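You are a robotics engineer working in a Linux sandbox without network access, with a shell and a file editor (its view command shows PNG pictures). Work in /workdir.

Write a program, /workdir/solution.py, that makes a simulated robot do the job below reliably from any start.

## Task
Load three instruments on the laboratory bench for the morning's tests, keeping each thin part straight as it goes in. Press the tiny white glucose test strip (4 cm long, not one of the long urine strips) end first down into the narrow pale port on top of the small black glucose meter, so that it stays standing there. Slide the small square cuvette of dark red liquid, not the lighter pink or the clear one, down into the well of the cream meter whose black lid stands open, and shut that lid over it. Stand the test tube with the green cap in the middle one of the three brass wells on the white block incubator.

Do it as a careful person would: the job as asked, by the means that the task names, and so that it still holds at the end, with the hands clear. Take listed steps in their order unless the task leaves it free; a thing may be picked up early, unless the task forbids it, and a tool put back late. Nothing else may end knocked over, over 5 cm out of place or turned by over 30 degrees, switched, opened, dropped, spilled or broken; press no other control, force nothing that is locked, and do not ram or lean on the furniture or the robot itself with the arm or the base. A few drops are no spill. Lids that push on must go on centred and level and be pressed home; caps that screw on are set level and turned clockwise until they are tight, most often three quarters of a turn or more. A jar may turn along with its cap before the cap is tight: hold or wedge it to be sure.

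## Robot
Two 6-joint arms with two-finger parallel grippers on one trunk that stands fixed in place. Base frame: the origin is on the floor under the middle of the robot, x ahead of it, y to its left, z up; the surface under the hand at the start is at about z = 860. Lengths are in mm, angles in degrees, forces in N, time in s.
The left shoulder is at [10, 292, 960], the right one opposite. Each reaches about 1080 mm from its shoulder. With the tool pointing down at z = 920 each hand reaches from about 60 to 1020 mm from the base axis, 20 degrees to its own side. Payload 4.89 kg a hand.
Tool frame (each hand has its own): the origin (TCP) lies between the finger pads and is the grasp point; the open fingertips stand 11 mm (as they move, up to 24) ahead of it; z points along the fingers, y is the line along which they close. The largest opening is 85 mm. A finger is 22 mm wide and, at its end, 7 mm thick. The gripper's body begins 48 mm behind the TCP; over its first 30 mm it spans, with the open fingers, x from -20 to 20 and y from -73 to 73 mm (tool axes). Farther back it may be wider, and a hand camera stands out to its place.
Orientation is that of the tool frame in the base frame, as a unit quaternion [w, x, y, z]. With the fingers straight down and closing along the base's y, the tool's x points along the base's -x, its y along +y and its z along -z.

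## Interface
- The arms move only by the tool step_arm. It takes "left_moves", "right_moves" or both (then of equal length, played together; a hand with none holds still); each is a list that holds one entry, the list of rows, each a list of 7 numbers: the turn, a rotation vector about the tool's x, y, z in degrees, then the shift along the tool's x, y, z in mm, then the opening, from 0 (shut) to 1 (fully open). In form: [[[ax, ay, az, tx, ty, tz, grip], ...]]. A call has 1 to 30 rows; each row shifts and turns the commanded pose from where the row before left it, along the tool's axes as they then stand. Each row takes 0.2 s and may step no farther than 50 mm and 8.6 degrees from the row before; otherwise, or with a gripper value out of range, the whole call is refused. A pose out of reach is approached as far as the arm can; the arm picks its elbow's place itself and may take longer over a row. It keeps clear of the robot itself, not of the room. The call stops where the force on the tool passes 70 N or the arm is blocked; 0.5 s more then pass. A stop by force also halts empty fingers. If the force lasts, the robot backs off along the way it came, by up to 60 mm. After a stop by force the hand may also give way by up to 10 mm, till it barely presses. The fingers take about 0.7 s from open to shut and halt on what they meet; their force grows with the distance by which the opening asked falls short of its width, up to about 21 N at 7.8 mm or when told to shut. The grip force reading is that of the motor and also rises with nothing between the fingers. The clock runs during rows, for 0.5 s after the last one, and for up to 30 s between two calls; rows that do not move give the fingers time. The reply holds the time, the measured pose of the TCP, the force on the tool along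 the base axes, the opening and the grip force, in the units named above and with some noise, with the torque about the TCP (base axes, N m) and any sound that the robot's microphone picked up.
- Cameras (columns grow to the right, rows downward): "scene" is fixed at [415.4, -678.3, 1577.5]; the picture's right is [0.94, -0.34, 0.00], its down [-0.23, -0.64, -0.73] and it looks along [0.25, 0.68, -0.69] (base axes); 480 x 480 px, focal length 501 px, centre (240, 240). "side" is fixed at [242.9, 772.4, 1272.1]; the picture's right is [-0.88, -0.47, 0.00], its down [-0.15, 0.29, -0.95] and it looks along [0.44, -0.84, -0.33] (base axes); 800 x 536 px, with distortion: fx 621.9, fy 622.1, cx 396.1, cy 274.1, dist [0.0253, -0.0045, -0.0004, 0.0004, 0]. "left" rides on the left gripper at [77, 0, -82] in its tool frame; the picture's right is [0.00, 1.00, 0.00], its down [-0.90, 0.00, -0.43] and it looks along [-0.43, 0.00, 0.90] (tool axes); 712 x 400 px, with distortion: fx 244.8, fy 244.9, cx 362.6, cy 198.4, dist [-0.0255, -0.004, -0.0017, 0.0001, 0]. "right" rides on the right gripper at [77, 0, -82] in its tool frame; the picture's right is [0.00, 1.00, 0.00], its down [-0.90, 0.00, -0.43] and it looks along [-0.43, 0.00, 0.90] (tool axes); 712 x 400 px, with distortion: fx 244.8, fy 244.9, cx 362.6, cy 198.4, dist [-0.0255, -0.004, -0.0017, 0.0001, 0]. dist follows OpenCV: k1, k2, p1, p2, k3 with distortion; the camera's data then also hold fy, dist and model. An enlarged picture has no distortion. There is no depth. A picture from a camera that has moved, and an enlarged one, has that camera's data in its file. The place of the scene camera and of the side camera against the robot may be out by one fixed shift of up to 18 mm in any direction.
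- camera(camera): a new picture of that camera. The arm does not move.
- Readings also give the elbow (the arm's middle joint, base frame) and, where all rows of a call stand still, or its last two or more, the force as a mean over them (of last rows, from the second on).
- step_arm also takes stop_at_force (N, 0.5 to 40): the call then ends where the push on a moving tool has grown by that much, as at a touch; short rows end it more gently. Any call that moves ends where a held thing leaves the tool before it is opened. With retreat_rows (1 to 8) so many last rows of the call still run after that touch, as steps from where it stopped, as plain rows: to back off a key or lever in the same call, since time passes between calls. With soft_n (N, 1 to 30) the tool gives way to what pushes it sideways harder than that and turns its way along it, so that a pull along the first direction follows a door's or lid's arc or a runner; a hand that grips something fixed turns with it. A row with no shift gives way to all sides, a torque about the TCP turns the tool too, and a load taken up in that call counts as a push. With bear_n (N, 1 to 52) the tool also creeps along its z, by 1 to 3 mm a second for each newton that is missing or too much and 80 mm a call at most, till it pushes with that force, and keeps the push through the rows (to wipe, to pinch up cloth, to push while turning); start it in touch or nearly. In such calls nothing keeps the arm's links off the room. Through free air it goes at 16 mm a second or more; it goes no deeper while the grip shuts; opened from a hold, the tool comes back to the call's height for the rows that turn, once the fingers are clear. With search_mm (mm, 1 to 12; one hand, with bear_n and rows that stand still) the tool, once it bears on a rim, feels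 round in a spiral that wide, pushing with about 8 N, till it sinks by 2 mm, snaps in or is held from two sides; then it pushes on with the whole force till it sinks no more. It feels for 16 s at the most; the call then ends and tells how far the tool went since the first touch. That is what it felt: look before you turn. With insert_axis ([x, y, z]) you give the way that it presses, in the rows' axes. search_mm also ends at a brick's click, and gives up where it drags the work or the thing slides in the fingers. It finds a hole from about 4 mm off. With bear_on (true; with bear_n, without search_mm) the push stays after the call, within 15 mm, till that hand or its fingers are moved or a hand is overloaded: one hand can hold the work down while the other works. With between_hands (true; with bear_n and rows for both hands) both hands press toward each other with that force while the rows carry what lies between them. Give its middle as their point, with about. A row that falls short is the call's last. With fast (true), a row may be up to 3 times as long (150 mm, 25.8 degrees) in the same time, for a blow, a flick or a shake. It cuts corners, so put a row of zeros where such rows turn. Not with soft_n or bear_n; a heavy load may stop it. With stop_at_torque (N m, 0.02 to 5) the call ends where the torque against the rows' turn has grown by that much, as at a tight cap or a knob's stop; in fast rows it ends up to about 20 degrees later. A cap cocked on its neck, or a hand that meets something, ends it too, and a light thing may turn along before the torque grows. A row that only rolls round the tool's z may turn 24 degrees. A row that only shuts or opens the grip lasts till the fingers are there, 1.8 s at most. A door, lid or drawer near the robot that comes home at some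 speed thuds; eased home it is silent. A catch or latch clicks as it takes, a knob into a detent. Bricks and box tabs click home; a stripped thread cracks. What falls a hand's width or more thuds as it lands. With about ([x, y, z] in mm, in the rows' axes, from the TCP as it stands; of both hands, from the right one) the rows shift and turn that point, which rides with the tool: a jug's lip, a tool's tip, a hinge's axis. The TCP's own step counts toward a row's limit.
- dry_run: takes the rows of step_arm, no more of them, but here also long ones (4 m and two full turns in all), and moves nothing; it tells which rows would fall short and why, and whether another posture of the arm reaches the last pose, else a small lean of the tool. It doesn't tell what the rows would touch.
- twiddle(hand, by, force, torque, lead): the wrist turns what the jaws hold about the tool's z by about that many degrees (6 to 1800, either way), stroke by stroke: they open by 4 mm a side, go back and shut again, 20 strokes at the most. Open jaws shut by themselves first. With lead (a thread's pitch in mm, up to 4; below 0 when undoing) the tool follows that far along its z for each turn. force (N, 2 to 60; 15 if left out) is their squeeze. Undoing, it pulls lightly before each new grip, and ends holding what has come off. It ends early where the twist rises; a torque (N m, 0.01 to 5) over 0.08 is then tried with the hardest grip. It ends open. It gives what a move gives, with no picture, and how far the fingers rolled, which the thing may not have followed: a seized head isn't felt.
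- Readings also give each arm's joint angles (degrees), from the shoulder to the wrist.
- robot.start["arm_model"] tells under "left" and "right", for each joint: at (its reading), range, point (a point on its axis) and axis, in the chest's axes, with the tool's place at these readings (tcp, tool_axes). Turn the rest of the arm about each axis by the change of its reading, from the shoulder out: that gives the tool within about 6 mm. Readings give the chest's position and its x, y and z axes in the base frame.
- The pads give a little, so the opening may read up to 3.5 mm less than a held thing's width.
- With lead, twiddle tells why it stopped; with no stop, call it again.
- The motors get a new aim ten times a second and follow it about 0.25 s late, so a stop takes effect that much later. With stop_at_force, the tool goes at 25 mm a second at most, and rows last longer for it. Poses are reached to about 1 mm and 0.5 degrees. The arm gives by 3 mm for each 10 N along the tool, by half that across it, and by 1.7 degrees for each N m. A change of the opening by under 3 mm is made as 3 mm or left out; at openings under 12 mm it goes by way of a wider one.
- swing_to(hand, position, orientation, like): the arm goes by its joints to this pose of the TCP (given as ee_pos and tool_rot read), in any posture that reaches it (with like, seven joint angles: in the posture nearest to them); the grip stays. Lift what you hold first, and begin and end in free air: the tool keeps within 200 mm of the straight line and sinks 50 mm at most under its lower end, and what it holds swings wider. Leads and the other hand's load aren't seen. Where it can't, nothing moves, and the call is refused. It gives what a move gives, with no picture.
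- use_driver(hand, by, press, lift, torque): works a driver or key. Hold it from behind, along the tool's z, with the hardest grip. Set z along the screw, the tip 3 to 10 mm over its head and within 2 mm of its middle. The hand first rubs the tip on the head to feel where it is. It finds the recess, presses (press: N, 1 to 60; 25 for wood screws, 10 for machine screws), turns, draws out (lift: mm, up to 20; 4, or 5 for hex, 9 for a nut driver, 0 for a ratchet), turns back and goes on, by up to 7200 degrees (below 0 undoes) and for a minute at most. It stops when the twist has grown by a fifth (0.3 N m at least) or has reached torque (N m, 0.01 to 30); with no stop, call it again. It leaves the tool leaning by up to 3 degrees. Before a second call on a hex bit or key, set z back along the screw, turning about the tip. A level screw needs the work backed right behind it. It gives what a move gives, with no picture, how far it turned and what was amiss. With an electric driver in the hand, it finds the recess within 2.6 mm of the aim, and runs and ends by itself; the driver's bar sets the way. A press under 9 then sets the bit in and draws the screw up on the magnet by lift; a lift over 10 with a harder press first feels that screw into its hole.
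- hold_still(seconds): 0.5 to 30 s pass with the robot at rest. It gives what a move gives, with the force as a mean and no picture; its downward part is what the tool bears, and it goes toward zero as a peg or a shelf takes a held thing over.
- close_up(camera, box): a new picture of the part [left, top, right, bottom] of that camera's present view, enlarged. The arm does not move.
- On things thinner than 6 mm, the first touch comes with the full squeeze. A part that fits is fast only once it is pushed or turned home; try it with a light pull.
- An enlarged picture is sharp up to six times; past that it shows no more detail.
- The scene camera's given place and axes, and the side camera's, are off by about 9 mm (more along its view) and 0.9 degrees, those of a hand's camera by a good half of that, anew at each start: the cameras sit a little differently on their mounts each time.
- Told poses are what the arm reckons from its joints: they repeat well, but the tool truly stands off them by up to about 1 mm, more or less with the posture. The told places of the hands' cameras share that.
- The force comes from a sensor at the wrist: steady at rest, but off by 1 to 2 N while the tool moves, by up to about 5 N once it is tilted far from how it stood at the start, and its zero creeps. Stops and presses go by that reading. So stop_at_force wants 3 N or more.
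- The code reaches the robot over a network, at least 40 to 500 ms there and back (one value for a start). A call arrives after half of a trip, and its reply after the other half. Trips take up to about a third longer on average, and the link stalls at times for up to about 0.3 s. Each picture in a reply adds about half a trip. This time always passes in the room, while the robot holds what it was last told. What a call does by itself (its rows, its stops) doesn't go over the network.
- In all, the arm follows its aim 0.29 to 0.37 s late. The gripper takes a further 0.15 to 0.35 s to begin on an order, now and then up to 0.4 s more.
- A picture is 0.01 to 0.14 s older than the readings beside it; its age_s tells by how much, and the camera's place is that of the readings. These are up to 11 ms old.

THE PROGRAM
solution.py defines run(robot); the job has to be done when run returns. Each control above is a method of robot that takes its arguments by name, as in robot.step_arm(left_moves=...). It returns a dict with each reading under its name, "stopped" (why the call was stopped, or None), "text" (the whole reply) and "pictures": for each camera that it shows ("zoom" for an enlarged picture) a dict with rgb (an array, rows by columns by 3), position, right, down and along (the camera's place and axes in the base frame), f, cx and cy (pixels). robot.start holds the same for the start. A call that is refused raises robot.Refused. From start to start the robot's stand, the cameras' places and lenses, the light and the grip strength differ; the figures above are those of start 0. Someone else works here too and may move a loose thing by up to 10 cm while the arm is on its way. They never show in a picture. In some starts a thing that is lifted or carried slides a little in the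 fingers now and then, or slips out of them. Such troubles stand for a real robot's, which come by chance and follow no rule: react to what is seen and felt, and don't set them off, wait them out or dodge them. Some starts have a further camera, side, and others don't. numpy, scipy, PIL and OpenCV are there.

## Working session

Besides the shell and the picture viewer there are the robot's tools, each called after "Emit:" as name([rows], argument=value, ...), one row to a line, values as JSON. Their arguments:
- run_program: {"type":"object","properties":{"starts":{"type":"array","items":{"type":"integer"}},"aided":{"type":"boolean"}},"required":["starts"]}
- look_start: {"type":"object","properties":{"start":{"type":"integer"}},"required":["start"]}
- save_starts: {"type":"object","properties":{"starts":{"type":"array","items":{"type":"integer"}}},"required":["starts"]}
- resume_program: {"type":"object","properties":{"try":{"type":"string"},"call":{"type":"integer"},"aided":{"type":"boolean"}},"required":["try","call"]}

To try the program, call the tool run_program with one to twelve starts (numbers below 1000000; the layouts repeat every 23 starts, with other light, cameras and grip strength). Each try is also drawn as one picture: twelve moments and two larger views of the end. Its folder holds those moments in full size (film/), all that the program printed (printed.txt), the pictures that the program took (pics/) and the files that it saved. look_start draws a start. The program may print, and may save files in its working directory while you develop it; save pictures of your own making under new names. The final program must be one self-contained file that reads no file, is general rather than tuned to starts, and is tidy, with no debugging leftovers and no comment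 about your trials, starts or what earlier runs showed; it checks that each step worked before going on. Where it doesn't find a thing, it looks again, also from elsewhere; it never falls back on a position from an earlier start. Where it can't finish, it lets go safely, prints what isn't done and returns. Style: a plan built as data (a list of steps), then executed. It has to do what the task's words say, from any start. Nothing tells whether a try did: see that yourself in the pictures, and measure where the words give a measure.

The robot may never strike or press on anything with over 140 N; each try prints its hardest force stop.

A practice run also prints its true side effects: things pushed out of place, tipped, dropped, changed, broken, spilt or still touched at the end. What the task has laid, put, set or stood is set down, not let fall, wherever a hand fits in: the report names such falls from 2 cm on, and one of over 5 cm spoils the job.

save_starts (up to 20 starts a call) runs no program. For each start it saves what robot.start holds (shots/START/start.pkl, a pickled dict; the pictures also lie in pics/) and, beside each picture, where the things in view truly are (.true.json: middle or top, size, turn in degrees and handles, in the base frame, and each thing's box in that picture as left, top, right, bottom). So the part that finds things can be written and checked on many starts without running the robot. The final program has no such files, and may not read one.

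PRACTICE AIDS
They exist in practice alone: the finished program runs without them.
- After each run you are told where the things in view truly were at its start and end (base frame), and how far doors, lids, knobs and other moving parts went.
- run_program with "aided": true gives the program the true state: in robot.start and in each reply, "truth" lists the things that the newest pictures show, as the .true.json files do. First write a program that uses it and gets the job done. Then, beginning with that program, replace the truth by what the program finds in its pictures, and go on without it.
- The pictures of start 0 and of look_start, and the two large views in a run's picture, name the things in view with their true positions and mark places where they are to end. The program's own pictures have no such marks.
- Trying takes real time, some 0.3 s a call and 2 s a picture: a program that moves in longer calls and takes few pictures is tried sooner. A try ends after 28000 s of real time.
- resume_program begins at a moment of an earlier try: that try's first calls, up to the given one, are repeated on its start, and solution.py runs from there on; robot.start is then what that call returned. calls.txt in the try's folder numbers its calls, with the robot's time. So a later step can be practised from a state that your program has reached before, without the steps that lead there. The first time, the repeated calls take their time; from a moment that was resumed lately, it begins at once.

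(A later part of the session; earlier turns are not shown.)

```bash
cd /workdir; ls; wc -l src/*; cat build.sh; cat src/a_*.py src/b_*.py
```

```text
__pycache__
build.sh
dev
pics
runs
shots
solution.py
src
start0
   96 src/a_geometry.py
  251 src/b_vision.py
  204 src/c_things.py
  141 src/d_arm.py
  359 src/e_steps.py
   79 src/f_plan.py
 1130 total
#!/bin/sh
cd /workdir; cat src/*.py > solution.py
[ "$1" = debug ] && cat dev/footer.py >> solution.py
python3 -m py_compile solution.py && echo built $(wc -l < solution.py)
"""Loads three bench instruments: strip into the glucose meter, cuvette into the
haemoglobin meter (then its lid is shut), green-capped tube into the incubator.

All places come from the hand cameras. A thing is spotted by its colours in a wide
picture and then measured by fitting the outline of its model to close-ups.
Lengths are in mm, angles in degrees, poses are 4 x 4 matrices in the base frame.
"""
from collections import namedtuple
from contextlib import suppress
from dataclasses import dataclass
from itertools import product

import cv2
import numpy as np
from scipy.ndimage import map_coordinates
from scipy.optimize import least_squares
from scipy.spatial.transform import Rotation


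# ---------------------------------------------------------------- geometry

def pose(position=(0, 0, 0), turn=(0, 0, 0)):
    """The pose with this position and this rotation vector."""
    matrix = np.eye(4)
    matrix[:3, :3] = Rotation.from_rotvec(turn, degrees=True).as_matrix()
    matrix[:3, 3] = position
    return matrix


def shift(x=0.0, y=0.0, z=0.0):
    return pose((x, y, z))


def turn(x=0.0, y=0.0, z=0.0):
    return pose(turn=(x, y, z))


def inverse(matrix):
    return np.linalg.inv(matrix)


def apply(matrix, points):
    return np.asarray(points, float) @ matrix[:3, :3].T + matrix[:3, 3]


def rotation_vector(matrix):
    return Rotation.from_matrix(matrix[:3, :3]).as_rotvec(degrees=True)


def distance(first, second):
    return float(np.linalg.norm(first[:3, 3] - second[:3, 3]))


def angle(first, second):
    return float(np.linalg.norm(rotation_vector(inverse(first) @ second)))


def mirrored(matrix):
    """The same pose on the robot's other side."""
    mirror = np.diag([1, -1, 1, 1])
    return mirror @ matrix @ mirror


def facing(matrix):
    """The upright pose, turned half round if its x points toward the robot."""
    return matrix if matrix[0, 0] >= 0 else matrix @ turn(z=180)


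def box(xs, ys, zs, radius=0.0):
    """Points whose hull is the box with these ranges and rounded edges."""
    ranges = np.sort(np.array([xs, ys, zs], float)) + [radius, -radius]
    corners = np.array(list(product(*ranges)))
    if not radius:
        return corners
    ball = np.array([v for v in product((-1, -0.5, 0, 0.5, 1), repeat=3) if max(map(abs, v)) == 1])
    ball = radius * ball / np.linalg.norm(ball, axis=1, keepdims=True)
    return (corners[:, None] + ball).reshape(-1, 3)


def circle(radius, z, y=0.0, count=36):
    around = np.linspace(0, 2 * np.pi, count, endpoint=False)
    return np.array([(radius * np.cos(a), y + radius * np.sin(a), z) for a in around])


def lathe(profile, y=0.0):
    """Points whose hull is the upright round body with these (radius, height) pairs."""
    return np.vstack([circle(radius, z, y) for radius, z in profile])


def grid(xs, ys, zs):
    return np.array(list(product(xs, ys, zs)), float)


def hand(tilt=0.0, yaw=0.0):
    """The tool pointing down, its fingers tipped forward by `tilt` and then turned by `yaw`."""
    return turn(z=yaw) @ turn(y=180 - tilt)


# ---------------------------------------------------------------- pictures

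def ramp(values, low, high):
    return np.clip((values - low) / (high - low), 0, 1)


# Tones are linear in the colours and serve to find outlines.
TONES = {
    'light': lambda r, g, b: (r + g + b) / 3,
    'dark': lambda r, g, b: -(r + g + b) / 3,
    'red': lambda r, g, b: r - (g + b) / 2,
    'green': lambda r, g, b: g - (r + b) / 2,
    'yellow': lambda r, g, b: (r + g) / 2 - b,
    'purple': lambda r, g, b: 0.3 * r + 0.6 * b - g,
}

# Colours go from 0 to 1 and serve to tell one thing from another.
COLOURS = {
    'black': lambda r, g, b: ramp(np.max([r, g, b], 0), 0.45, 0.25),
    'pale': lambda r, g, b: ramp(np.min([r, g, b], 0), 0.35, 0.6),
    'purple': lambda r, g, b: (ramp(((r + b) / 2 - g) / (g + 0.1), 0.03, 0.13)
                               * ramp(b - r, -0.02, 0.01) * ramp(r - g, -0.04, -0.01)),
    'deep red': lambda r, g, b: ramp((np.maximum(g, b) + 0.02) / (r + 0.02), 0.52, 0.4),
    'green': lambda r, g, b: ramp((g - np.maximum(r, b)) / (g + 0.05), 0.1, 0.25),
    'brass': lambda r, g, b: ramp((r - b) / (r + 0.05), 0.25, 0.45) * ramp((g - b) / (r + 0.05), 0.08, 0.18),
}


def told_pose(picture):
    """Where the robot reckons the camera was for this picture."""
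    axes = np.column_stack([picture[key] for key in ('right', 'down', 'along')])
    return pose(picture['position'], rotation_vector(axes))


class Camera:
    """The lens that took a picture, at a pose."""

    def __init__(self, picture, place):
        self.place = place
        self.focal = np.array([picture['f'], picture.get('fy', picture['f'])])
        self.centre = np.array([picture['cx'], picture['cy']]) - 0.5
        self.distortion = picture.get('dist', np.zeros(5))
        self.size = np.array(np.shape(picture['rgb'])[1::-1])

    def project(self, points):
        local = apply(inverse(self.place), points)
        x, y = (local[..., i] / np.maximum(local[..., 2], 1) for i in (0, 1))
        k1, k2, p1, p2, k3 = self.distortion
        r2 = np.minimum(x * x + y * y, 3.5)
        radial = 1 + r2 * (k1 + r2 * (k2 + r2 * k3))
        bent = np.stack([x * radial + 2 * p1 * x * y + p2 * (r2 + 2 * x * x),
                         y * radial + 2 * p2 * x * y + p1 * (r2 + 2 * y * y)], -1)
        return bent * self.focal + self.centre

    def scale(self, point):
        """Pixels for each mm at this point."""
        return self.focal[0] / max(apply(inverse(self.place), point)[2], 1)

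    def shows(self, pixels, margin=3):
        return np.all((pixels > margin) & (pixels < self.size - 1 - margin), -1)

    def frame(self, points, margin):
        """The box of the picture round these points, with `margin` mm to spare."""
        pixels = self.project(points)
        low, high = pixels.min(0), pixels.max(0)
        half = (high - low) / 2 + margin * self.scale(points.mean(0))
        half = self.size * np.clip(np.max(half / self.size), 1 / 12, 1 / 2)
        middle = np.clip((low + high) / 2, half, self.size - half)
        return [int(round(value)) for value in (*(middle - half), *(middle + half))]


class View(Camera):
    """A picture with its camera; colours are scaled so that pale greys are about 1."""

    def __init__(self, picture, place):
        super().__init__(picture, place)
        rgb = np.asarray(picture['rgb'], np.float32)
        self.rgb = rgb / self.white(rgb)
        self.maps = {}

    @staticmethod
    def white(rgb):
        pixels = rgb[::4, ::4].reshape(-1, 3)
        high, low = pixels.max(1), pixels.min(1)
        grey = (high > 0.5 * np.percentile(high, 95)) & (high < 250) & (low > 0.75 * high)
        return np.median(pixels[grey], 0) if grey.sum() > 100 else np.float32([180, 180, 180])

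    def sample(self, rule, pixels, blur=1.0):
        """What the rule makes of the colours at these pixels."""
        if (rule, blur) not in self.maps:
            self.maps[rule, blur] = rule(*cv2.split(cv2.GaussianBlur(self.rgb, (0, 0), blur)))
        return map_coordinates(self.maps[rule, blur], [pixels[..., 1], pixels[..., 0]], order=1, mode='nearest')


# ---------------------------------------------------------------- spotting by colour

# Points of a thing, in its own frame, that have a colour or (wanted=False) lack it.
Probe = namedtuple('Probe', 'colour points wanted', defaults=[True])


def agreement(view, probe, points):
    """How well the picture bears a probe out, for each set of its placed points."""
    pixels = view.project(points)
    found = view.sample(COLOURS[probe.colour], pixels, 0.7)
    return np.mean((found if probe.wanted else 1 - found) * view.shows(pixels), -1)


def likeness(view, probes, placed):
    return min(agreement(view, probe, apply(placed, probe.points)) for probe in probes)


def sightings(view, probes, height, headings, count=4):
    """The likeliest upright poses, best first, of a thing whose origin is at this height."""
    span = np.arange(-340, 340, 2.5)
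    spots = np.stack(np.meshgrid(span + view.place[0, 3], span + view.place[1, 3], height), -1).reshape(-1, 3)
    spots = spots[agreement(view, probes[0], spots[:, None] + probes[0].points) > 0.15]
    found = []
    for yaw in headings:
        kept, score = spots, np.full(len(spots), 1 - abs(yaw) / 2000)
        for probe in probes:
            score = score * agreement(view, probe, kept[:, None] + apply(turn(z=yaw), probe.points))
            kept, score = kept[score > 0.12], score[score > 0.12]
        found.append(np.column_stack([score, np.full(len(kept), yaw), kept]))
    found, best = np.vstack(found), []
    while len(found) and len(best) < count:
        top = found[np.argmax(found[:, 0])]
        near = np.linalg.norm(found[:, 2:] - top[2:], axis=1) < 25
        peak = found[near & (found[:, 0] > 0.9 * top[0]) & (abs(found[:, 1] - top[1]) < 90)].mean(0)
        best.append(pose(peak[2:], (0, 0, peak[1])))
        found = found[~near]
    return best


# ---------------------------------------------------------------- fitting outlines

# A convex part shows more of its tone than what lies round it. `clean` picks the
# points of its outline where that holds.
Part = namedtuple('Part', 'points tone clean', defaults=[None])
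Outline = namedtuple('Outline', 'view tone points normals')
Fit = namedtuple('Fit', 'pose quality')

FAINTEST_EDGE = 0.008
VIEWS_DISAGREE = 1.2  # by so much the told poses of two pictures may be off against each other


def best_of(fits):
    return max(fits, key=lambda found: found.quality, default=Fit(None, 0.0))


def outline(view, part, placed, spacing=4.0):
    """Evenly spaced model points on the part's outline, with their outward normals in the picture."""
    pixels = view.project(apply(placed, part.points))
    ring = cv2.convexHull(pixels.astype(np.float32), returnPoints=False)[:, 0]
    ring = np.append(ring, ring[0])
    sides = np.diff(pixels[ring], axis=0)
    lengths = np.linalg.norm(sides, axis=1) + 1e-9
    marks = np.append(0, np.cumsum(lengths))
    stations = np.arange(spacing / 2, marks[-1], max(spacing, marks[-1] / 1000))
    side = np.searchsorted(marks, stations) - 1
    points = np.column_stack([np.interp(stations, marks, part.points[ring, i]) for i in range(3)])
    normals = (sides / lengths[:, None])[side, ::-1] * [1, -1]
    good = view.shows(view.project(apply(placed, points)), 6)
    if part.clean:
        good &= part.clean(*points.T)
    return Outline(view, TONES[part.tone], points[good], normals[good])


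def outlines(views, parts, placed):
    lines = [outline(view, part, placed) for view in views for part in parts]
    return [line for line in lines if len(line.points)]


def best_offset(lines, placed, reach):
    """The shift in one picture, up to `reach` mm, that lays the outlines on the strongest edges."""
    view = lines[0].view
    span = reach * view.scale(apply(placed, lines[0].points.mean(0)))
    steps = np.linspace(-span, span, 2 * int(np.clip(span / 1.5, 1, 30)) + 1)
    offsets = np.array(list(product(steps, steps)))
    score = np.zeros(len(offsets))
    stride = 1 + sum(len(line.points) for line in lines) // 120
    for line in lines:
        pixels = view.project(apply(placed, line.points[::stride]))[:, None] + offsets
        across = 3 * line.normals[::stride, None]
        fall = view.sample(line.tone, pixels - across, 2.0) - view.sample(line.tone, pixels + across, 2.0)
        score += np.clip(fall, -0.25, 0.25).sum(0)
    return offsets[np.argmax(score)]


def find_edges(line, pixels, span):
    """For each pixel the strongest fall of the tone along its normal, and whether there is one."""
    steps = np.arange(-span - 1, span + 1.1, 0.5)
    across = pixels[:, None] + steps[:, None] * line.normals[:, None]
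    sideways = (line.normals[:, ::-1] * [1, -1])[:, None]
    profile = np.mean([line.view.sample(line.tone, across + s * sideways) for s in (-1.5, 0, 1.5)], 0)
    fall = (profile[:, :-4] - profile[:, 4:]) / 2
    peak = np.argmax(fall, 1)
    inner = np.clip(peak, 1, fall.shape[1] - 2)
    before, top, after = (fall[np.arange(len(fall)), inner + i] for i in (-1, 0, 1))
    between = np.clip((before - after) / (2 * (before - 2 * top + after) - 1e-9), -1, 1)
    along = steps[inner + 2] + 0.5 * between
    return pixels + along[:, None] * line.normals, (peak == inner) & (top > FAINTEST_EDGE)


def share_on_edges(view, parts, placed, slack):
    """How much of the parts' outline lies on an edge, if the picture may be off by `slack` mm."""
    span = slack * view.scale(placed[:3, 3])
    offsets = np.array(list(product(np.linspace(-span, span, 11), repeat=2)))
    hits = []
    for line in outlines([view], parts, placed):
        pixels = view.project(apply(placed, line.points))
        edges, found = find_edges(line, pixels, 4 + span)
        gaps = np.sum((edges - pixels) * line.normals, 1)
        hits.append(found & (abs(gaps - offsets @ line.normals.T) < 2.5))
    return float(np.hstack(hits).mean(1).max()) if hits else 0.0


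def fit(views, parts, guess, freedom, reach=6.0):
    """The pose near the guess that lays the parts' outlines on the edges in the views.

    `freedom` is how far the guess may be out, along and about its own axes. The
    quality is the share of the outline that lies on an edge, in the worst view.
    """
    freedom = np.array(freedom, float)
    change = np.zeros(6)

    def changed(values):
        return guess @ pose(*(values * freedom).reshape(2, 3))

    def misses(values):
        placed = changed(values)
        return np.concatenate([np.sum((line.view.project(apply(placed, line.points)) - edges) * line.normals, 1)
                               for line, edges in zip(lines, targets)])

    for number, span in enumerate((8, 7, 6, 5, 4, 4)):
        placed = changed(change)
        lines = outlines(views, parts, placed)
        if len({line.view for line in lines}) < len(views):
            return Fit(guess, 0.0)
        offsets = {view: best_offset([line for line in lines if line.view is view], placed, reach)
                   if reach and number == 0 else 0 for view in views}
        starts = [line.view.project(apply(placed, line.points)) + offsets[line.view] for line in lines]
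        targets, found = zip(*[find_edges(line, start, span) for line, start in zip(lines, starts)])
        found = np.concatenate(found)
        weights = found * 1.0
        for _ in range(3):
            change = least_squares(lambda values: np.append(weights * misses(values), 3 * values), change).x
            weights = found / np.hypot(1, misses(change) / (span / 3))
    placed, slack = changed(change), VIEWS_DISAGREE if reach and len(views) > 1 else 0
    return Fit(placed, min(share_on_edges(view, parts, placed, slack) for view in views))
```

```bash
cd /workdir; cat src/c_*.py src/d_*.py
```

```text
# ---------------------------------------------------------------- the things

BENCH = 860.0


def finger_parts():
    """The pads of the fully open fingers and their grey backings, in the tool frame."""
    arc = np.linspace(0, np.pi / 2, 7)
    profile = [(side * (6.09 + 4.83 * np.cos(a)), 6.19 + 4.83 * np.sin(a)) for side in (-1, 1) for a in arc]
    profile += [(-10.92, -26), (10.92, -26)]
    pads = [Part(np.array([(x, side * y, z) for x, z in profile for y in (42.49, 44.02)]), 'dark',
                 lambda x, y, z: z > -24) for side in (-1, 1)]
    backings = [Part(grid([10.92], [side * 44.02, side * 49.1], [-26, 0]), 'light',
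                     lambda x, y, z: (z > -23) & (z < -3) & (abs(y) > 47)) for side in (-1, 1)]
    return pads + backings


FINGERS = finger_parts()

# Tool poses from which the bench is searched, given for its left half.
OVER_BARE_BENCH = [shift(x, y, 1150) @ hand(-30) for x, y in ((330, 250), (330, 380), (400, 180))]
OVER_A_PLACE = [shift(z=1020) @ hand(yaw=yaw) @ shift(x=-60) for yaw in (-90, 90)]
OVER_FRONT_ROW = [shift(x, y, 1100) @ hand() for x, y in
                  ((540, 400), (540, 130), (650, 280), (650, 520), (650, 20), (440, 450), (440, 100))]
BEFORE_BACK_ROW = [shift(x, y, 1120) @ hand(30) for x, y in ((720, 130), (680, 20), (680, 230), (600, 100))]

# How an item is held: the tool's pose in its frame, the opening before the grip and in it,
# what shows of the item in the fingers, and how far it may have moved there.
Grip = namedtuple('Grip', 'tool opening width parts freedom', defaults=[None, None])


@dataclass(eq=False)
class Thing:
    """What the robot looks for. Its frame is upright, with the origin in the middle of a
    standing item's foot or of a holder's floor, so a seated item has its holder's pose."""

    name: str
    heights: tuple                       # of the origin over the bench: the usual one, then others it may land at
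    core: list                           # probes of its own colours
    surroundings: list                   # probes that tell it from its like
    parts: list
    looks: list                          # tool poses in its frame from which it is measured
    stations: list = ()
    headings: tuple = range(-40, 41, 10)
    misjudged: tuple = (0, -18, 18, -36, 36)  # by how much a sighting's heading may be off
    depth: float = 0                     # of the hole in which the origin lies
    grip: Grip = None
    symmetry: tuple = (0, 90, 180, 270)  # turns about z after which it is the same
    fallen: tuple = ()                   # the same item, lying
    item_pose: np.ndarray = None         # of a lying thing: the item's own frame in this one
    pinches: list = ()                   # of a lying thing: its grips, the first by its foot


def pinching(x, y, lean, yaw=0):
    """The tool with its shut fingertips on the bench. It leans, so that the pads' corners catch a thin edge."""
    return shift(x, y, 2.85) @ hand(lean, yaw) @ shift(z=-24)


def by_sides(xs, opening, width):
    return [Grip(pinching(x, 0, lean), opening, width) for x, lean in zip(xs, (15, -15, 15, -15))]


def by_ends(middle, length):
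    return [Grip(pinching(middle, 7.5 * side, 15 * side, 90), length + 8, (length - 4, length + 2)) for side in (1, -1)]


def lying(name, core, surroundings, parts, item_pose, pinches):
    """A fallen item, in a frame under its coloured part with x toward its top."""
    return Thing(name, (0, 20, 35, 60), core, surroundings, parts, item_pose=item_pose, pinches=pinches,
                 looks=[shift(0, y, 150) @ hand() for y in (35, -35)], headings=range(-180, 180, 8), misjudged=(0, 180))


def lying_strip(roll, width):
    """The strip flat on a face, or rolled onto an edge, where its gold contact shows only from aside."""
    half_height = 3.45 if roll else 0.9
    item_pose = shift(-23, 0, half_height) @ turn(y=90) @ turn(z=roll)
    band = Part(apply(item_pose, box((-0.9, 0.9), (-3.45, 3.45), (18, 28))), 'purple')
    contact = Part(apply(item_pose, box((-0.9, 0.9), (-3, 3), (1, 8))), 'yellow')
    return lying(
        'the fallen strip',
        core=[Probe('purple', grid([0], [0], [half_height]))],
        surroundings=[Probe('brass', grid([-18.5], [0], [half_height])),
                      Probe('purple', circle(11, half_height, count=10), False)],
        parts=[band] if roll else [band, contact],
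        item_pose=item_pose, pinches=by_sides((-11, 5, 19, -25), 14, width) + by_ends(-3, 40))


STRIP_GRIP = Grip(
    tool=shift(z=44) @ hand(yaw=-90), opening=30, width=(0.7, 3.5),
    parts=[Part(box((-0.8, 0.8), (-3.5, 3.5), (0, 16)), 'light', lambda x, y, z: (z < 9) & (y > 3.4))],
    freedom=(0.3, 0.05, 4, 0.01, 0.01, 0.01))

STRIP = Thing(
    'the glucose strip', heights=(4, 18, 60), depth=14, grip=STRIP_GRIP, symmetry=(0, 180),
    core=[Probe('purple', grid([0], [2.5], [22.5]))],
    surroundings=[Probe('purple', circle(10, 20, count=10), False), Probe('pale', grid([-8, 8], [-10, 10], [14]))],
    parts=[Part(box((-1, 1), (-3.45, 3.45), (18.5, 27)), 'purple', lambda x, y, z: z < 26.5)],
    stations=[mirrored(station) for station in OVER_FRONT_ROW],
    looks=[shift(-100, -77, 75) @ STRIP_GRIP.tool, shift(z=30) @ STRIP_GRIP.tool],
    fallen=(lying_strip(0, (3.5, 8)), lying_strip(90, (0.7, 3.5))))

PORT = Thing(
    "the glucose meter's port", heights=(60,), depth=14,
    core=[Probe('pale', grid([-8, 8], [-8, 8], [14]))],
    surroundings=[Probe('black', grid([-18, -8, 2], [-32, -26], [0])),
                  Probe('black', grid([-18, -8, 2], [26, 32], [0])),
                  Probe('black', grid([-17], [-18, 0, 18], [0]))],
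    parts=[Part(box((-12, 12), (-14.1, 14.1), (-2, 14), 1), 'light', lambda x, y, z: z > 3),
           Part(grid([-1.22, 1.22], [-3.96, 3.96], [13.7]), 'dark')],
    stations=STRIP.stations,
    looks=[shift(-20, -77, 45) @ STRIP_GRIP.tool, shift(-20, 0, 36) @ STRIP_GRIP.tool])

CUVETTE_BODY = box((-6.18, 6.18), (-6.18, 6.18), (0.5, 39.3))
CUVETTE_NECK = Part(grid([-6.18], [-6.18, 6.18], [30, 39.3]), 'red', lambda x, y, z: z > 39.2)

CUVETTE_GRIP = Grip(
    tool=shift(z=39) @ hand(30) @ shift(z=-12), opening=32, width=(10, 15),
    parts=[Part(CUVETTE_BODY, 'red', lambda x, y, z: z < 30), CUVETTE_NECK],
    freedom=(0.3, 0.3, 4, 0.3, 0.5, 0.01))

LYING_CUVETTE = lying(
    'the fallen cuvette',
    core=[Probe('deep red', grid([0], [0], [9])), Probe('deep red', grid([-14, -7, 7, 12], [0], [9]))],
    surroundings=[Probe('deep red', grid([-14, 0, 14], [-15, 15], [6.5]), False),
                  Probe('deep red', grid([-28, 28], [0], [6.5]), False), Probe('pale', grid([23], [0], [10]))],
    parts=[Part(grid([-19.5, 19.3], [-6.1, 6.1], [12.7]), 'red'),
           Part(grid([19.5, 25.7], [-6.3, 6.3], [12.8]), 'light', lambda x, y, z: x > 21)],
    item_pose=shift(-20, 0, 6.5) @ turn(y=90), pinches=by_sides((-13, 6, 26, -22), 22, (10, 15)) + by_ends(3, 46))

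CUVETTE = Thing(
    'the dark red cuvette', heights=(5, 20), depth=15, grip=CUVETTE_GRIP,
    core=[Probe('deep red', grid([-6], [0], [27, 33]))],
    surroundings=[Probe('pale', grid([-3, 3], [-3, 3], [46])),
                  Probe('deep red', grid([-6], [-14, 14], [24, 34]), False),
                  Probe('deep red', grid([10], [-8, 0, 8], [50]), False)],
    parts=[Part(CUVETTE_BODY, 'red', lambda x, y, z: (z > 23) & (z < 38.5)), CUVETTE_NECK],
    stations=STRIP.stations[1:] + STRIP.stations[:1],
    looks=[shift(-5, 0, 85) @ CUVETTE_GRIP.tool, shift(z=35) @ CUVETTE_GRIP.tool],
    fallen=(LYING_CUVETTE,))

WELL = Thing(
    "the cream meter's well", heights=(72,), depth=20,
    core=[Probe('black', grid([-20], [-22, 0, 22], [20]))],
    surroundings=[Probe('pale', grid([-40, -60], [-25, 0, 25], [-3])),
                  Probe('pale', grid([-25, -10], [-52], [-3])),
                  Probe('pale', grid([-25, -10], [52], [-3])),
                  Probe('black', grid([-29], [-24, 24], [4, 14])),
                  Probe('black', grid([0, 20], [-23, 23], [20]))],
    parts=[Part(box((-28.9, 28.9), (-29.8, 29.8), (-3.5, 19.5), 1), 'dark', lambda x, y, z: x < -5)],
    stations=[mirrored(station) for station in BEFORE_BACK_ROW],
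    looks=[shift(-60, -22, 60) @ CUVETTE_GRIP.tool, shift(-10, 22, 60) @ CUVETTE_GRIP.tool,
           shift(z=40) @ CUVETTE_GRIP.tool])

TUBE_CAP = lathe([(7.7, 83), (7.7, 99.7), (6.7, 100.7)])
TUBE_FOOT = lathe([(1, 1.5), (2.8, 2.2), (4.2, 3.4), (5.1, 5), (5.4, 6.8), (5.4, 14)])
TUBE_LAID = shift(-92, 0, 7.5) @ turn(y=90)

TUBE_GRIP = Grip(
    tool=shift(z=88) @ hand(40) @ shift(z=-10), opening=32, width=(11, 18),
    parts=[Part(TUBE_FOOT, 'purple', lambda x, y, z: z < 10),
           Part(TUBE_CAP, 'green', lambda x, y, z: (z < 83.2) & (abs(y) < 6))],
    freedom=(0.3, 0.3, 4, 1, 1, 0.01))

LYING_TUBE = lying(
    'the fallen tube',
    core=[Probe('green', grid([-3, 3], [-3, 3], [10])), Probe('purple', grid([-84, -78], [0], [7.5]))],
    surroundings=[Probe('green', circle(20, 7.5, count=10), False)],
    parts=[Part(apply(TUBE_LAID, TUBE_CAP), 'green', lambda x, y, z: x > -8.5),
           Part(apply(TUBE_LAID, TUBE_FOOT), 'purple', lambda x, y, z: x < -79)],
    item_pose=TUBE_LAID, pinches=by_sides((-50, -20, 0, -78), 25, (11, 18)))

TUBE = Thing(
    'the green-capped tube', heights=(5, 40), headings=(0,), misjudged=(0,), depth=35, grip=TUBE_GRIP,
    core=[Probe('green', grid([-3], [-3, 3], [90, 96]))],
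    surroundings=[Probe('green', circle(4.5, 100, count=6)),
                  Probe('green', circle(14, 100, count=12)[[9, 10, 11, 0, 1, 2, 3]], False),
                  Probe('green', grid([-6], [0], [60, 70]), False)],
    parts=[Part(TUBE_CAP, 'green')],
    stations=OVER_FRONT_ROW,
    looks=[shift(0, -45, 75) @ TUBE_GRIP.tool, shift(0, 45, 75) @ TUBE_GRIP.tool, shift(z=35) @ TUBE_GRIP.tool],
    fallen=(LYING_TUBE,))

BRASS_WELL = Thing(
    'the middle brass well', heights=(88,), depth=37,
    core=[Probe('brass', grid([-16], [y - 6, y + 6], [12, 25])) for y in (0, -44, 44)],
    surroundings=[Probe('brass', grid([12], [-44, 0, 44], [37])),
                  Probe('brass', grid([0], [-22, 22], [30]), False),
                  Probe('brass', grid([0], [-70, 70], [20, 30]), False),
                  Probe('brass', grid([34], [-44, 0, 44], [37]), False)],
    parts=[Part(lathe([(16.5, 0), (16.5, 35.5), (15.6, 37)], y), 'yellow', lambda x, y, z: z > 12)
           for y in (-44, 0, 44)],
    stations=BEFORE_BACK_ROW,
    looks=[shift(-50, -50, 75) @ TUBE_GRIP.tool, shift(z=62) @ TUBE_GRIP.tool])

# The lid, in a frame that turns with it about the hinge; shut, it has the well's axes.
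HINGE = shift(x=43)
LID = [Part(box((-82.5, -2), (-39.9, 39.9), (-0.3, 54), 1), 'dark', lambda x, y, z: x < -25)]
LID_SHUT, LID_STOP = 2.5, 95
LID_TAB = np.array([-103, 0, 46.5])
LID_TAB_WIDTH, LID_TAB_OPENING = (40, 48), 64
LID_HAND = hand(48) @ shift(-4, 0, -19)  # from the tab, about which the lid turns between the pads
LID_LOOK = shift(-85, 0, 128) @ hand(48)


# ---------------------------------------------------------------- the arms

FULL_OPENING = 85.0
MOST_ROWS = 30
LANE_X = 650.0          # up to here the wrist is clear of the shelf, however the tool is held
UPRIGHT_TOOL_X = 750.0  # up to here it is so with the tool upright and low over the bench
CLEAR_HEIGHT = 140      # over the bench: all that stands in the lane is lower
WIDEST_TURN = 100       # wider turns go by way of the middle of the wrist's range

# Poses for the left hand; the right one mirrors them.
PARKED = shift(300, 560, 1150) @ hand()
OFFERED = shift(450, 0, 1090) @ turn(x=-38) @ turn(z=-90)  # a lying thing's frame, held out to the other hand
BARE_SPOT = shift(420, -60, BENCH)

# What an arm holds, in which form and grip it took it, and that form's pose in the tool frame.
Load = namedtuple('Load', 'item form grip in_hand')


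class Setback(Exception):
    """A step did not work out; its job may be begun again."""


class Missing(Setback):
    """A thing was looked for from all stations and not found."""


class Arm:
    """One arm with its gripper and its camera. `places` holds where things were last seen."""

    def __init__(self, robot, side, places):
        self.robot, self.side, self.places = robot, side, places
        self.read(robot.start)
        self.aim = self.pose
        self.jaws = 1.0
        self.load = None
        self.partner = None
        self.lens = robot.start['pictures'][side]
        self.told_mount = self.mount = inverse(self.pose) @ told_pose(self.lens)

    def read(self, reply):
        w, x, y, z = reply[f'{self.side}_tool_rot']
        self.pose = pose(reply[f'{self.side}_ee_pos'], Rotation.from_quat([x, y, z, w]).as_rotvec(degrees=True))
        self.opening = reply[f'{self.side}_opening']

    def own_side(self, left_pose):
        """This arm's counterpart of a pose of the left hand."""
        return left_pose if self.side == 'left' else mirrored(left_pose)

    def play(self, rows, **options):
        """Plays rows; tells why they were stopped, or None. A lost load is a setback."""
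        rows = [[*map(float, row), self.jaws] for row in rows]
        reply = self.robot.step_arm(**{f'{self.side}_moves': [rows]}, **options)
        self.read(reply)
        stopped = reply['stopped']
        if stopped:
            on_line = 'lies on' in stopped
            self.aim = pose(self.pose[:3, 3], rotation_vector(self.aim if on_line else self.pose))
        if self.load and ('left the tool' in (stopped or '') or self.opening < self.load.grip.width[0]):
            name, self.load = self.load.item.name, None
            raise Setback(f'{name} slipped out of the fingers')
        return stopped

    def move(self, goal, step=45.0, rest=1, guided=False, **options):
        """Goes straight to the goal; tells whether it got there without being stopped.

        Rows start from the robot's own aim, which is not told. The poses reached show
        where it is, unless the hand is guided by what it holds.
        """
        count = int(np.ceil(max(distance(self.aim, goal) / step, angle(self.aim, goal) / 8, 1)))
        travel, spin = (goal[:3, 3] - self.aim[:3, 3]) / count, rotation_vector(inverse(self.aim) @ goal) / count
        rows = []
        for _ in range(count):
            rows.append([*spin, *(self.aim[:3, :3].T @ travel)])
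            self.aim = shift(*travel) @ self.aim @ turn(*spin)
            if len(rows) == MOST_ROWS - rest:
                if self.play(rows, **options):
                    return False
                rows = []
        if self.play(rows + [np.zeros(6)] * max(rest, not rows), **options):
            return False
        if distance(self.pose, goal) > 8:
            self.aim = self.pose
            return False
        if not guided:
            error = inverse(self.aim) @ self.pose
            self.aim = self.aim @ pose(0.5 * error[:3, 3], 0.3 * rotation_vector(error))
        return True

    def go(self, goal, **options):
        """Goes straight to the goal, which nothing should hinder."""
        if not self.move(goal, **options):
            raise Setback(f'the {self.side} arm was held up on its way')

    def travel(self, goal):
        """Goes to the goal over what stands between: a short way directly, else along the lane."""
        start = self.aim
        top = max(start[2, 3], goal[2, 3])
        if distance(start, goal) < 160 and angle(start, goal) < 35:
            corners = [shift(z=top - end[2, 3]) @ end for end in (start, goal)]
        else:
            hang = max(np.linalg.norm(self.load.in_hand[:3, 3]) if self.load else 0, 40)
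            lane = BENCH + CLEAR_HEIGHT + hang
            corners = [shift(min(LANE_X - end[0, 3], 0), 0, max(lane - end[2, 3], 0)) @ end for end in (start, goal)]
        if angle(start, goal) > WIDEST_TURN:
            corners.insert(1, shift(*(corners[0] + corners[1])[:3, 3] / 2) @ hand())
        for corner in corners:
            if all(distance(corner, end) + angle(corner, end) > 12 for end in (self.aim, goal)):
                self.go(corner, rest=0)
        self.go(goal, rest=2)

    def set_jaws(self, opening):
        self.jaws = float(min(opening / FULL_OPENING, 1))
        self.play([np.zeros(6)] * 2)

    def shut_on(self, name, width):
        """Shuts the fingers, which must halt within this range of widths."""
        self.set_jaws(0)
        if not width[0] < self.opening < width[1]:
            raise Setback(f'the fingers did not close on {name}')

    def view(self, picture):
        """The view of a picture just taken, which also tells the tool's pose at rest."""
        self.pose = told_pose(picture) @ inverse(self.told_mount)
        return View(picture, self.pose @ self.mount)

    def picture(self):
        return self.view(self.robot.camera(camera=self.side)['pictures'][self.side])

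    def close_up(self, parts, placed, margin=8.0):
        """An enlarged picture of where these parts or probes would be at this pose."""
        points = apply(placed, np.vstack([part.points for part in parts]))
        frame = Camera(self.lens, self.pose @ self.mount).frame(points, margin)
        return self.view(self.robot.close_up(camera=self.side, box=frame)['pictures']['zoom'])

    def hand_close_up(self, parts, placed, margin=8.0):
        """The same for what rides with the hand, with poses in the tool frame."""
        view = self.close_up(parts, self.pose @ placed, margin)
        view.place = self.mount
        return view
```

```bash
cd /workdir; cat src/e_*.py src/f_*.py
```

```text
# ---------------------------------------------------------------- finding and measuring

# How far a thing at rest may be from a guess.
UPRIGHT = (8, 8, 4, 0.01, 0.01, 12)
AT_HEIGHT = (8, 8, 0.3, 0.01, 0.01, 8)

GOOD_FIT = 0.6
GOOD_LIKENESS = 0.55


def recognise(views, thing, guess, freedom=UPRIGHT):
    """The thing's pose, if both its outline and its own colours are there near the guess."""
    found = fit(views, thing.parts, guess, freedom, reach=min(max(freedom[:3]), 6))
    if found.quality > GOOD_FIT and all(likeness(view, thing.core, found.pose) > GOOD_LIKENESS for view in views):
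        return found.pose
    return None


def glance(arm, thing, guess, freedom):
    """Looks for the thing near the guess without moving."""
    return recognise([arm.close_up(thing.parts + thing.core, guess)], thing, guess, freedom)


def examine(arm, thing, guess):
    """The best fit to a close-up of a sighting, whose heading may be well off."""
    probes = thing.core + thing.surroundings
    view = arm.close_up(thing.parts + probes, guess)
    fits = [fit([view], thing.parts, guess @ turn(z=yaw), AT_HEIGHT) for yaw in thing.misjudged]
    return best_of([found for found in fits if likeness(view, probes, found.pose) > GOOD_LIKENESS
                    and abs(rotation_vector(found.pose)[2]) < max(thing.headings) + 10])


def spot(arm, thing):
    """The forms and poses that the thing seems to have from where the hand is, likeliest first."""
    wide, sighted = arm.picture(), []
    for form in (thing, *thing.fallen):
        for height in form.heights:
            for guess in sightings(wide, form.core + form.surroundings, BENCH + height, form.headings):
                found = examine(arm, form, guess)
                if found.quality > GOOD_FIT and (form is thing or guess[0, 3] < UPRIGHT_TOOL_X):
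                    sighted.append((found.quality + 0.1 * (height == form.heights[0]), form, found.pose))
    return [(form, place) for _, form, place in sorted(sighted, key=lambda entry: -entry[0])]


def guesses(arm, thing):
    """Yields as what and where the thing may be: where it was last seen, round about there, or anywhere."""
    last_seen = [(form, arm.places.pop(form)) for form in (*thing.fallen, thing) if form in arm.places]
    yield from last_seen
    nearby = [shift(*place[:2, 3]) @ station for _, place in last_seen if place[0, 3] < UPRIGHT_TOOL_X
              for station in OVER_A_PLACE]
    for station in nearby + thing.stations:
        arm.travel(station)
        yield from spot(arm, thing)[:6]


def measure(arm, thing, guess):
    """The thing's pose from close-ups taken at its looks; the arm ends at the last of them."""
    views, place = [], None
    for look in thing.looks:
        arm.travel(facing(guess) @ look)
        views.append(arm.close_up(thing.parts + thing.core, guess))
        place = recognise(views, thing, guess)
        if place is None:
            break
    return place


def locate(arm, thing):
    """Finds and measures the thing; gives the form in which it was found, standing or fallen."""
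    for form, guess in guesses(arm, thing):
        place = measure(arm, form, guess)
        if place is not None and distance(place, guess) + angle(place, guess) / 2 > 6:
            place = measure(arm, form, place)
        if place is not None:
            arm.places[form] = place
            return form
    raise Missing(f'{thing.name} was not found')


def approach(arm, holder):
    """Goes to the holder's last look and checks its pose from there; if it has moved, locates it anew."""
    if holder in arm.places:
        known = arm.places[holder]
        arm.travel(known @ holder.looks[-1])
        now = glance(arm, holder, known, (8, 8, 0.001, 0.001, 0.001, 3))
        if now is not None and distance(now, known) < 1.5:
            arm.places[holder] = shift(*(now - known)[:3, 3] / 2) @ known
            return arm.places[holder]
    return arm.places[locate(arm, holder)]


def measure_load(arm):
    """Follows up how the held item has moved in the fingers."""
    grip, in_hand = arm.load.grip, arm.load.in_hand
    found = fit([arm.hand_close_up(grip.parts, in_hand)], grip.parts, in_hand, grip.freedom)
    if found.quality > GOOD_FIT:
        arm.load = arm.load._replace(in_hand=found.pose)


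def seated(arm, item, holder):
    """Whether the item stands on the holder's floor."""
    place = arm.places.get(holder)
    if place is None:
        return False
    arm.travel(place @ item.looks[-1])
    now = glance(arm, item, place, (1, 1, 6, 1, 1, 1))
    if now is None or np.linalg.norm((now - place)[:2, 3]) > 5:
        return False
    arm.places[item] = now
    return now[2, 3] - place[2, 3] < 4


def lid_angle(arm, well):
    """How far the lid stands open, from its outline."""
    arm.travel(well @ LID_LOOK)
    swept = [Part(apply(turn(y=tilt), LID[0].points), 'dark') for tilt in (0, 45, LID_STOP)]
    view = arm.close_up(swept, well @ HINGE, margin=5)
    best = best_of(fit([view], LID, well @ HINGE @ turn(y=tilt), (0.7, 0.7, 0.7, 0.01, 6, 0.3), reach=0)
                   for tilt in range(0, LID_STOP + 1, 5))
    if best.quality < GOOD_FIT:
        raise Setback('the lid was not made out')
    return rotation_vector(inverse(well) @ best.pose)[1]


# ---------------------------------------------------------------- taking hold

def grasp(arm, item, place, higher=0.0):
    """Comes down over the item along its axis and shuts the fingers on it."""
    tool = shift(z=higher) @ item.grip.tool
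    goal = place @ tool
    arm.go(place @ shift(z=30) @ item.grip.tool)
    arm.move(goal, step=10, rest=2, stop_at_force=5)
    if distance(arm.pose, goal) > 7:
        raise Setback(f'there is no room for the hand at {item.name}')
    if likeness(arm.close_up(item.parts, place), item.core, place) < GOOD_LIKENESS:
        raise Setback(f'{item.name} is not between the fingers')
    error = inverse(goal) @ arm.pose
    held_at = tool @ pose(error[:3, 3] * (1, 0, 1), rotation_vector(error) * (0, 1, 0))
    arm.shut_on(item.name, item.grip.width)
    arm.load = Load(item, item, item.grip, inverse(held_at))


def reach_down(arm, goal, opening):
    """Sets the open fingertips down as at this pose; tells whether there was room for them."""
    above = shift(z=110) @ goal
    arm.travel(above)
    arm.set_jaws(opening)
    if not arm.move(shift(z=5) @ goal, step=10, stop_at_force=4):
        arm.go(above)
        return False
    arm.move(shift(z=-10) @ goal, step=1, guided=True, stop_at_force=3)
    return True


def pinch(arm, item, form):
    """Lifts a fallen item, in the first of its grips for which there is room."""
    place = arm.places[form]
    for grip in form.pinches:
        held_at = min((grip.tool @ turn(z=roll) for roll in (0, 180)), key=lambda tool: angle(place @ tool, hand()))
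        if reach_down(arm, place @ held_at, grip.opening):
            arm.shut_on(form.name, grip.width)
            arm.load = Load(item, form, grip, inverse(held_at))
            del arm.places[form]
            arm.go(shift(z=120) @ arm.aim, step=12)
            return
    raise Setback(f'there is no room for the fingers at {form.name}')


def hand_over(giver):
    """Holds a pinched item out, and has the other hand take it by its top."""
    taker, (item, form, _, in_hand) = giver.partner, giver.load
    giver.travel(giver.own_side(OFFERED) @ inverse(in_hand))
    offered = giver.pose @ in_hand @ form.item_pose
    place = min((offered @ turn(z=yaw) for yaw in item.symmetry),
                key=lambda side: angle(side @ item.grip.tool, hand(20)))
    taker.set_jaws(item.grip.opening)
    taker.travel(place @ shift(z=140) @ item.grip.tool)
    taker.go(place @ item.looks[-1], rest=2)
    place = glance(taker, item, place, (2, 2, 2, 0.5, 0.5, 0.5))
    if place is None:
        raise Setback(f'{item.name} is not seen in the {giver.side} hand')
    grasp(taker, item, place, higher=4)
    let_go(giver)
    giver.go(giver.aim @ shift(z=-70), step=20)
    withdraw(giver)


def retrieve(arm, item, form):
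    """Lays a fallen item on the bare bench, for the other hand to pick up and give back upright."""
    pinch(arm, item, form)
    put_down(arm)
    withdraw(arm)
    pinch(arm.partner, item, locate(arm.partner, item))
    hand_over(arm.partner)


# ---------------------------------------------------------------- putting in

def foot_height(arm, place):
    """How far the held item's foot is above the floor of the holder at this place."""
    return (inverse(place) @ arm.pose @ arm.load.in_hand)[2, 3]


def lower_into(arm, place, depth):
    """Lowers the held item gently down the hole's axis; tells whether it went in."""
    home = place @ inverse(arm.load.in_hand)
    for height in (9, 4):
        if not arm.move(shift(z=depth + height) @ home, step=8, stop_at_force=4):
            return False
    return arm.move(shift(z=depth - 7) @ home, step=2, guided=True, stop_at_force=3.5)


def learn_from_touch(arm, place, depth):
    """The camera gives only the line of sight to the item's foot; resting on the rim tells where on it."""
    in_hand = arm.load.in_hand
    sight = in_hand[:3, 3] - arm.mount[:3, 3]
    too_high = foot_height(arm, place) - depth
    if abs(too_high) < 6:
        arm.load = arm.load._replace(in_hand=shift(*(sight * too_high / -(arm.pose[2, :3] @ sight))) @ in_hand)


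def feel_into(arm, place, depth):
    """With the held item on the rim, feels round for the hole; tells whether it went in."""
    down = [float(value) for value in arm.pose[:3, :3].T @ (0, 0, -1)]
    arm.play([np.zeros(6)] * 2, bear_n=4, search_mm=4, insert_axis=down)
    arm.aim = arm.pose
    return foot_height(arm, place) < depth - 5


def press_home(arm, place):
    arm.move(shift(z=-foot_height(arm, place) - 6) @ arm.aim, step=2, guided=True, stop_at_force=6)


def let_go(arm):
    grip, arm.load = arm.load.grip, None
    arm.set_jaws(grip.opening)


# ---------------------------------------------------------------- steps

def calibrate(arm):
    """Finds how the camera really sits on the hand, from the open fingers' outlines."""
    arm.set_jaws(FULL_OPENING)
    for station in OVER_BARE_BENCH:
        arm.travel(arm.own_side(station))
        both = arm.hand_close_up(FINGERS, pose(), margin=20)
        starts = [shift(*(depth * arm.mount[:3, 2])) for depth in (0, -7, 7, -14, 14, -21, 21)]
        found = best_of(fit([both], FINGERS, start, (8, 8, 8, 2, 2, 2), reach=15) for start in starts)
        views = [arm.hand_close_up(FINGERS[side::2], found.pose, margin=4) for side in (0, 1)]
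        found = fit(views, FINGERS, found.pose, (8, 8, 8, 2, 2, 2), reach=0)
        if found.quality > 0.85:
            arm.mount = inverse(found.pose) @ arm.mount
            return
    raise Setback('the camera does not make out the fingers')


def find(arm, holder):
    """Measures the holder, unless its place is known."""
    if holder not in arm.places:
        locate(arm, holder)


def pick(arm, item):
    """Draws the item straight up out of its stand, unless it is held already."""
    if arm.load:
        return
    arm.set_jaws(item.grip.opening)
    form = locate(arm, item)
    if form is item:
        grasp(arm, item, arm.places[item])
        arm.go(shift(z=item.depth + 35) @ arm.aim, step=8, rest=0)
    else:
        retrieve(arm, item, form)


def insert(arm, item, holder):
    """Slides the held item down to the floor of the holder and lets go of it there."""
    for tries in range(4):
        place = approach(arm, holder)
        measure_load(arm)
        if lower_into(arm, place, holder.depth):
            break
        learn_from_touch(arm, place, holder.depth)
        if tries and feel_into(arm, place, holder.depth):
            break
        arm.go(shift(z=15) @ arm.aim, step=5)
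    else:
        locate(arm, holder)
        raise Setback(f'{item.name} did not go into {holder.name}')
    press_home(arm, place)
    let_go(arm)
    arm.go(shift(z=30) @ arm.aim, step=12)


def confirm_seated(arm, item, holder):
    if not seated(arm, item, holder):
        raise Setback(f'{item.name} is not seated in {holder.name}')


def shut_lid(arm):
    """Takes the lid by the sides of its tab, leads it down along its arc and presses it home."""
    arm.set_jaws(LID_TAB_OPENING)
    well = approach(arm, WELL)
    start = lid_angle(arm, well)
    if start < LID_SHUT:
        return
    start = LID_STOP if start > LID_STOP - 6 else start

    def at(tilt, stretch=1.0):
        return well @ shift(*apply(HINGE @ turn(y=tilt), stretch * LID_TAB)) @ LID_HAND

    def felt_stretch():
        held = inverse(well @ HINGE) @ arm.pose @ inverse(LID_HAND)
        return np.clip(np.linalg.norm(held[:3, 3]) / np.linalg.norm(LID_TAB), 0.93, 1.07)

    arm.go(at(start) @ shift(z=-25), rest=0)
    arm.go(at(start), step=6, stop_at_force=5)
    arm.shut_on("the lid's tab", LID_TAB_WIDTH)
    for tilt in np.linspace(start, min(start, 7), int(start // 8) + 2)[1:]:
        arm.go(at(tilt, felt_stretch()), step=5, rest=0, guided=True, stop_at_force=35)
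    arm.move(at(-3, felt_stretch()), step=0.8, guided=True, stop_at_force=12)
    arm.set_jaws(LID_TAB_OPENING)
    arm.go(arm.aim @ shift(z=-30), step=15, rest=0)


def confirm_shut(arm):
    if lid_angle(arm, arm.places[WELL]) > LID_SHUT:
        raise Setback('the lid is not shut')


def withdraw(arm):
    """Takes the hand clear of the instruments and of the other arm."""
    if distance(arm.aim, arm.own_side(PARKED)) > 10:
        arm.travel(arm.own_side(PARKED))


def back_off(arm):
    """Frees the hand after a setback; what it holds stays in it."""
    if arm.load:
        arm.move(shift(z=np.clip(1100 - arm.aim[2, 3], 0, 40)) @ arm.aim, step=10)
    elif distance(arm.aim, arm.own_side(PARKED)) > 10:
        arm.set_jaws(max(30, arm.opening + 15) if arm.jaws == 0 else arm.jaws * FULL_OPENING)
        arm.move(arm.aim @ shift(z=-40), step=10)


def put_down(arm):
    """Stands what the hand holds back where it was taken from, or sets it on the bare bench."""
    _, form, _, in_hand = arm.load
    depth = form.depth if form in arm.places else 0
    bare = [BARE_SPOT @ turn(z=yaw) for yaw in (0, 180)]
    place = arm.places.setdefault(form, min(bare, key=lambda laid: angle(laid @ inverse(in_hand), hand())))
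    arm.travel(shift(z=depth + 30) @ place @ inverse(in_hand))
    if not lower_into(arm, place, depth) and depth:
        feel_into(arm, place, depth)
    press_home(arm, place)
    let_go(arm)
    arm.go(shift(z=50) @ arm.aim, step=12)


# ---------------------------------------------------------------- the plan

# A step is an action and what it acts on. After a setback a job's steps are begun again,
# unless `done` finds that the job has come right all the same.
Job = namedtuple('Job', 'name side steps needs done', defaults=[None, None])

ATTEMPTS = 8
SEARCHES = 2


def loading(name, side, item, holder):
    steps = [(find, holder), (pick, item), (insert, item, holder), (confirm_seated, item, holder)]
    return Job(name, side, steps, f'check the {side} camera', (seated, item, holder))


PLAN = [
    Job('check the left camera', 'left', [(calibrate,)]),
    Job('check the right camera', 'right', [(calibrate,)]),
    loading('press the strip into the glucose meter', 'right', STRIP, PORT),
    loading('slide the cuvette into its meter', 'right', CUVETTE, WELL),
    Job('shut the lid', 'right', [(shut_lid,), (confirm_shut,)], 'slide the cuvette into its meter'),
    loading('stand the tube in the incubator', 'left', TUBE, BRASS_WELL),
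    Job('take the hands clear', 'left', [(withdraw,)]),
]


def attempt(job, arm, again):
    withdraw(arm.partner)
    if again and job.done and not arm.load and job.done[0](arm, *job.done[1:]):
        return
    for action, *things in job.steps:
        action(arm, *things)


def regroup(arm, keep_load):
    """Frees both hands after a setback. An item held upright in this one may stay there."""
    back_off(arm)
    if arm.partner.load:
        withdraw(arm)
        put_down(arm.partner)
    back_off(arm.partner)
    withdraw(arm.partner)
    if arm.load and not (keep_load and arm.load.form is arm.load.item):
        put_down(arm)


def carry_out(robot, job, arm):
    """Tries the job till it is done; gives what stopped it, or None."""
    troubles = []
    while len(troubles) < ATTEMPTS and sum(isinstance(trouble, Missing) for trouble in troubles) < SEARCHES:
        try:
            if troubles:
                regroup(arm, keep_load=True)
            attempt(job, arm, again=bool(troubles))
            return None
        except (Setback, robot.Refused) as trouble:
            print(f'Setback: {trouble}.')
            troubles.append(trouble)
    with suppress(Setback, robot.Refused):
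        regroup(arm, keep_load=False)
    return troubles[-1]


def run(robot):
    places = {}
    left, right = Arm(robot, 'left', places), Arm(robot, 'right', places)
    left.partner, right.partner = right, left
    undone = {}
    for job in PLAN:
        trouble = (f'could not {job.needs}' if job.needs in undone
                   else carry_out(robot, job, left if job.side == 'left' else right))
        if trouble:
            undone[job.name] = trouble
    for name, reason in undone.items():
        print(f'Not done: {name} ({reason}).')
    if not undone:
        print('All three instruments are loaded and the lid is shut.')
```

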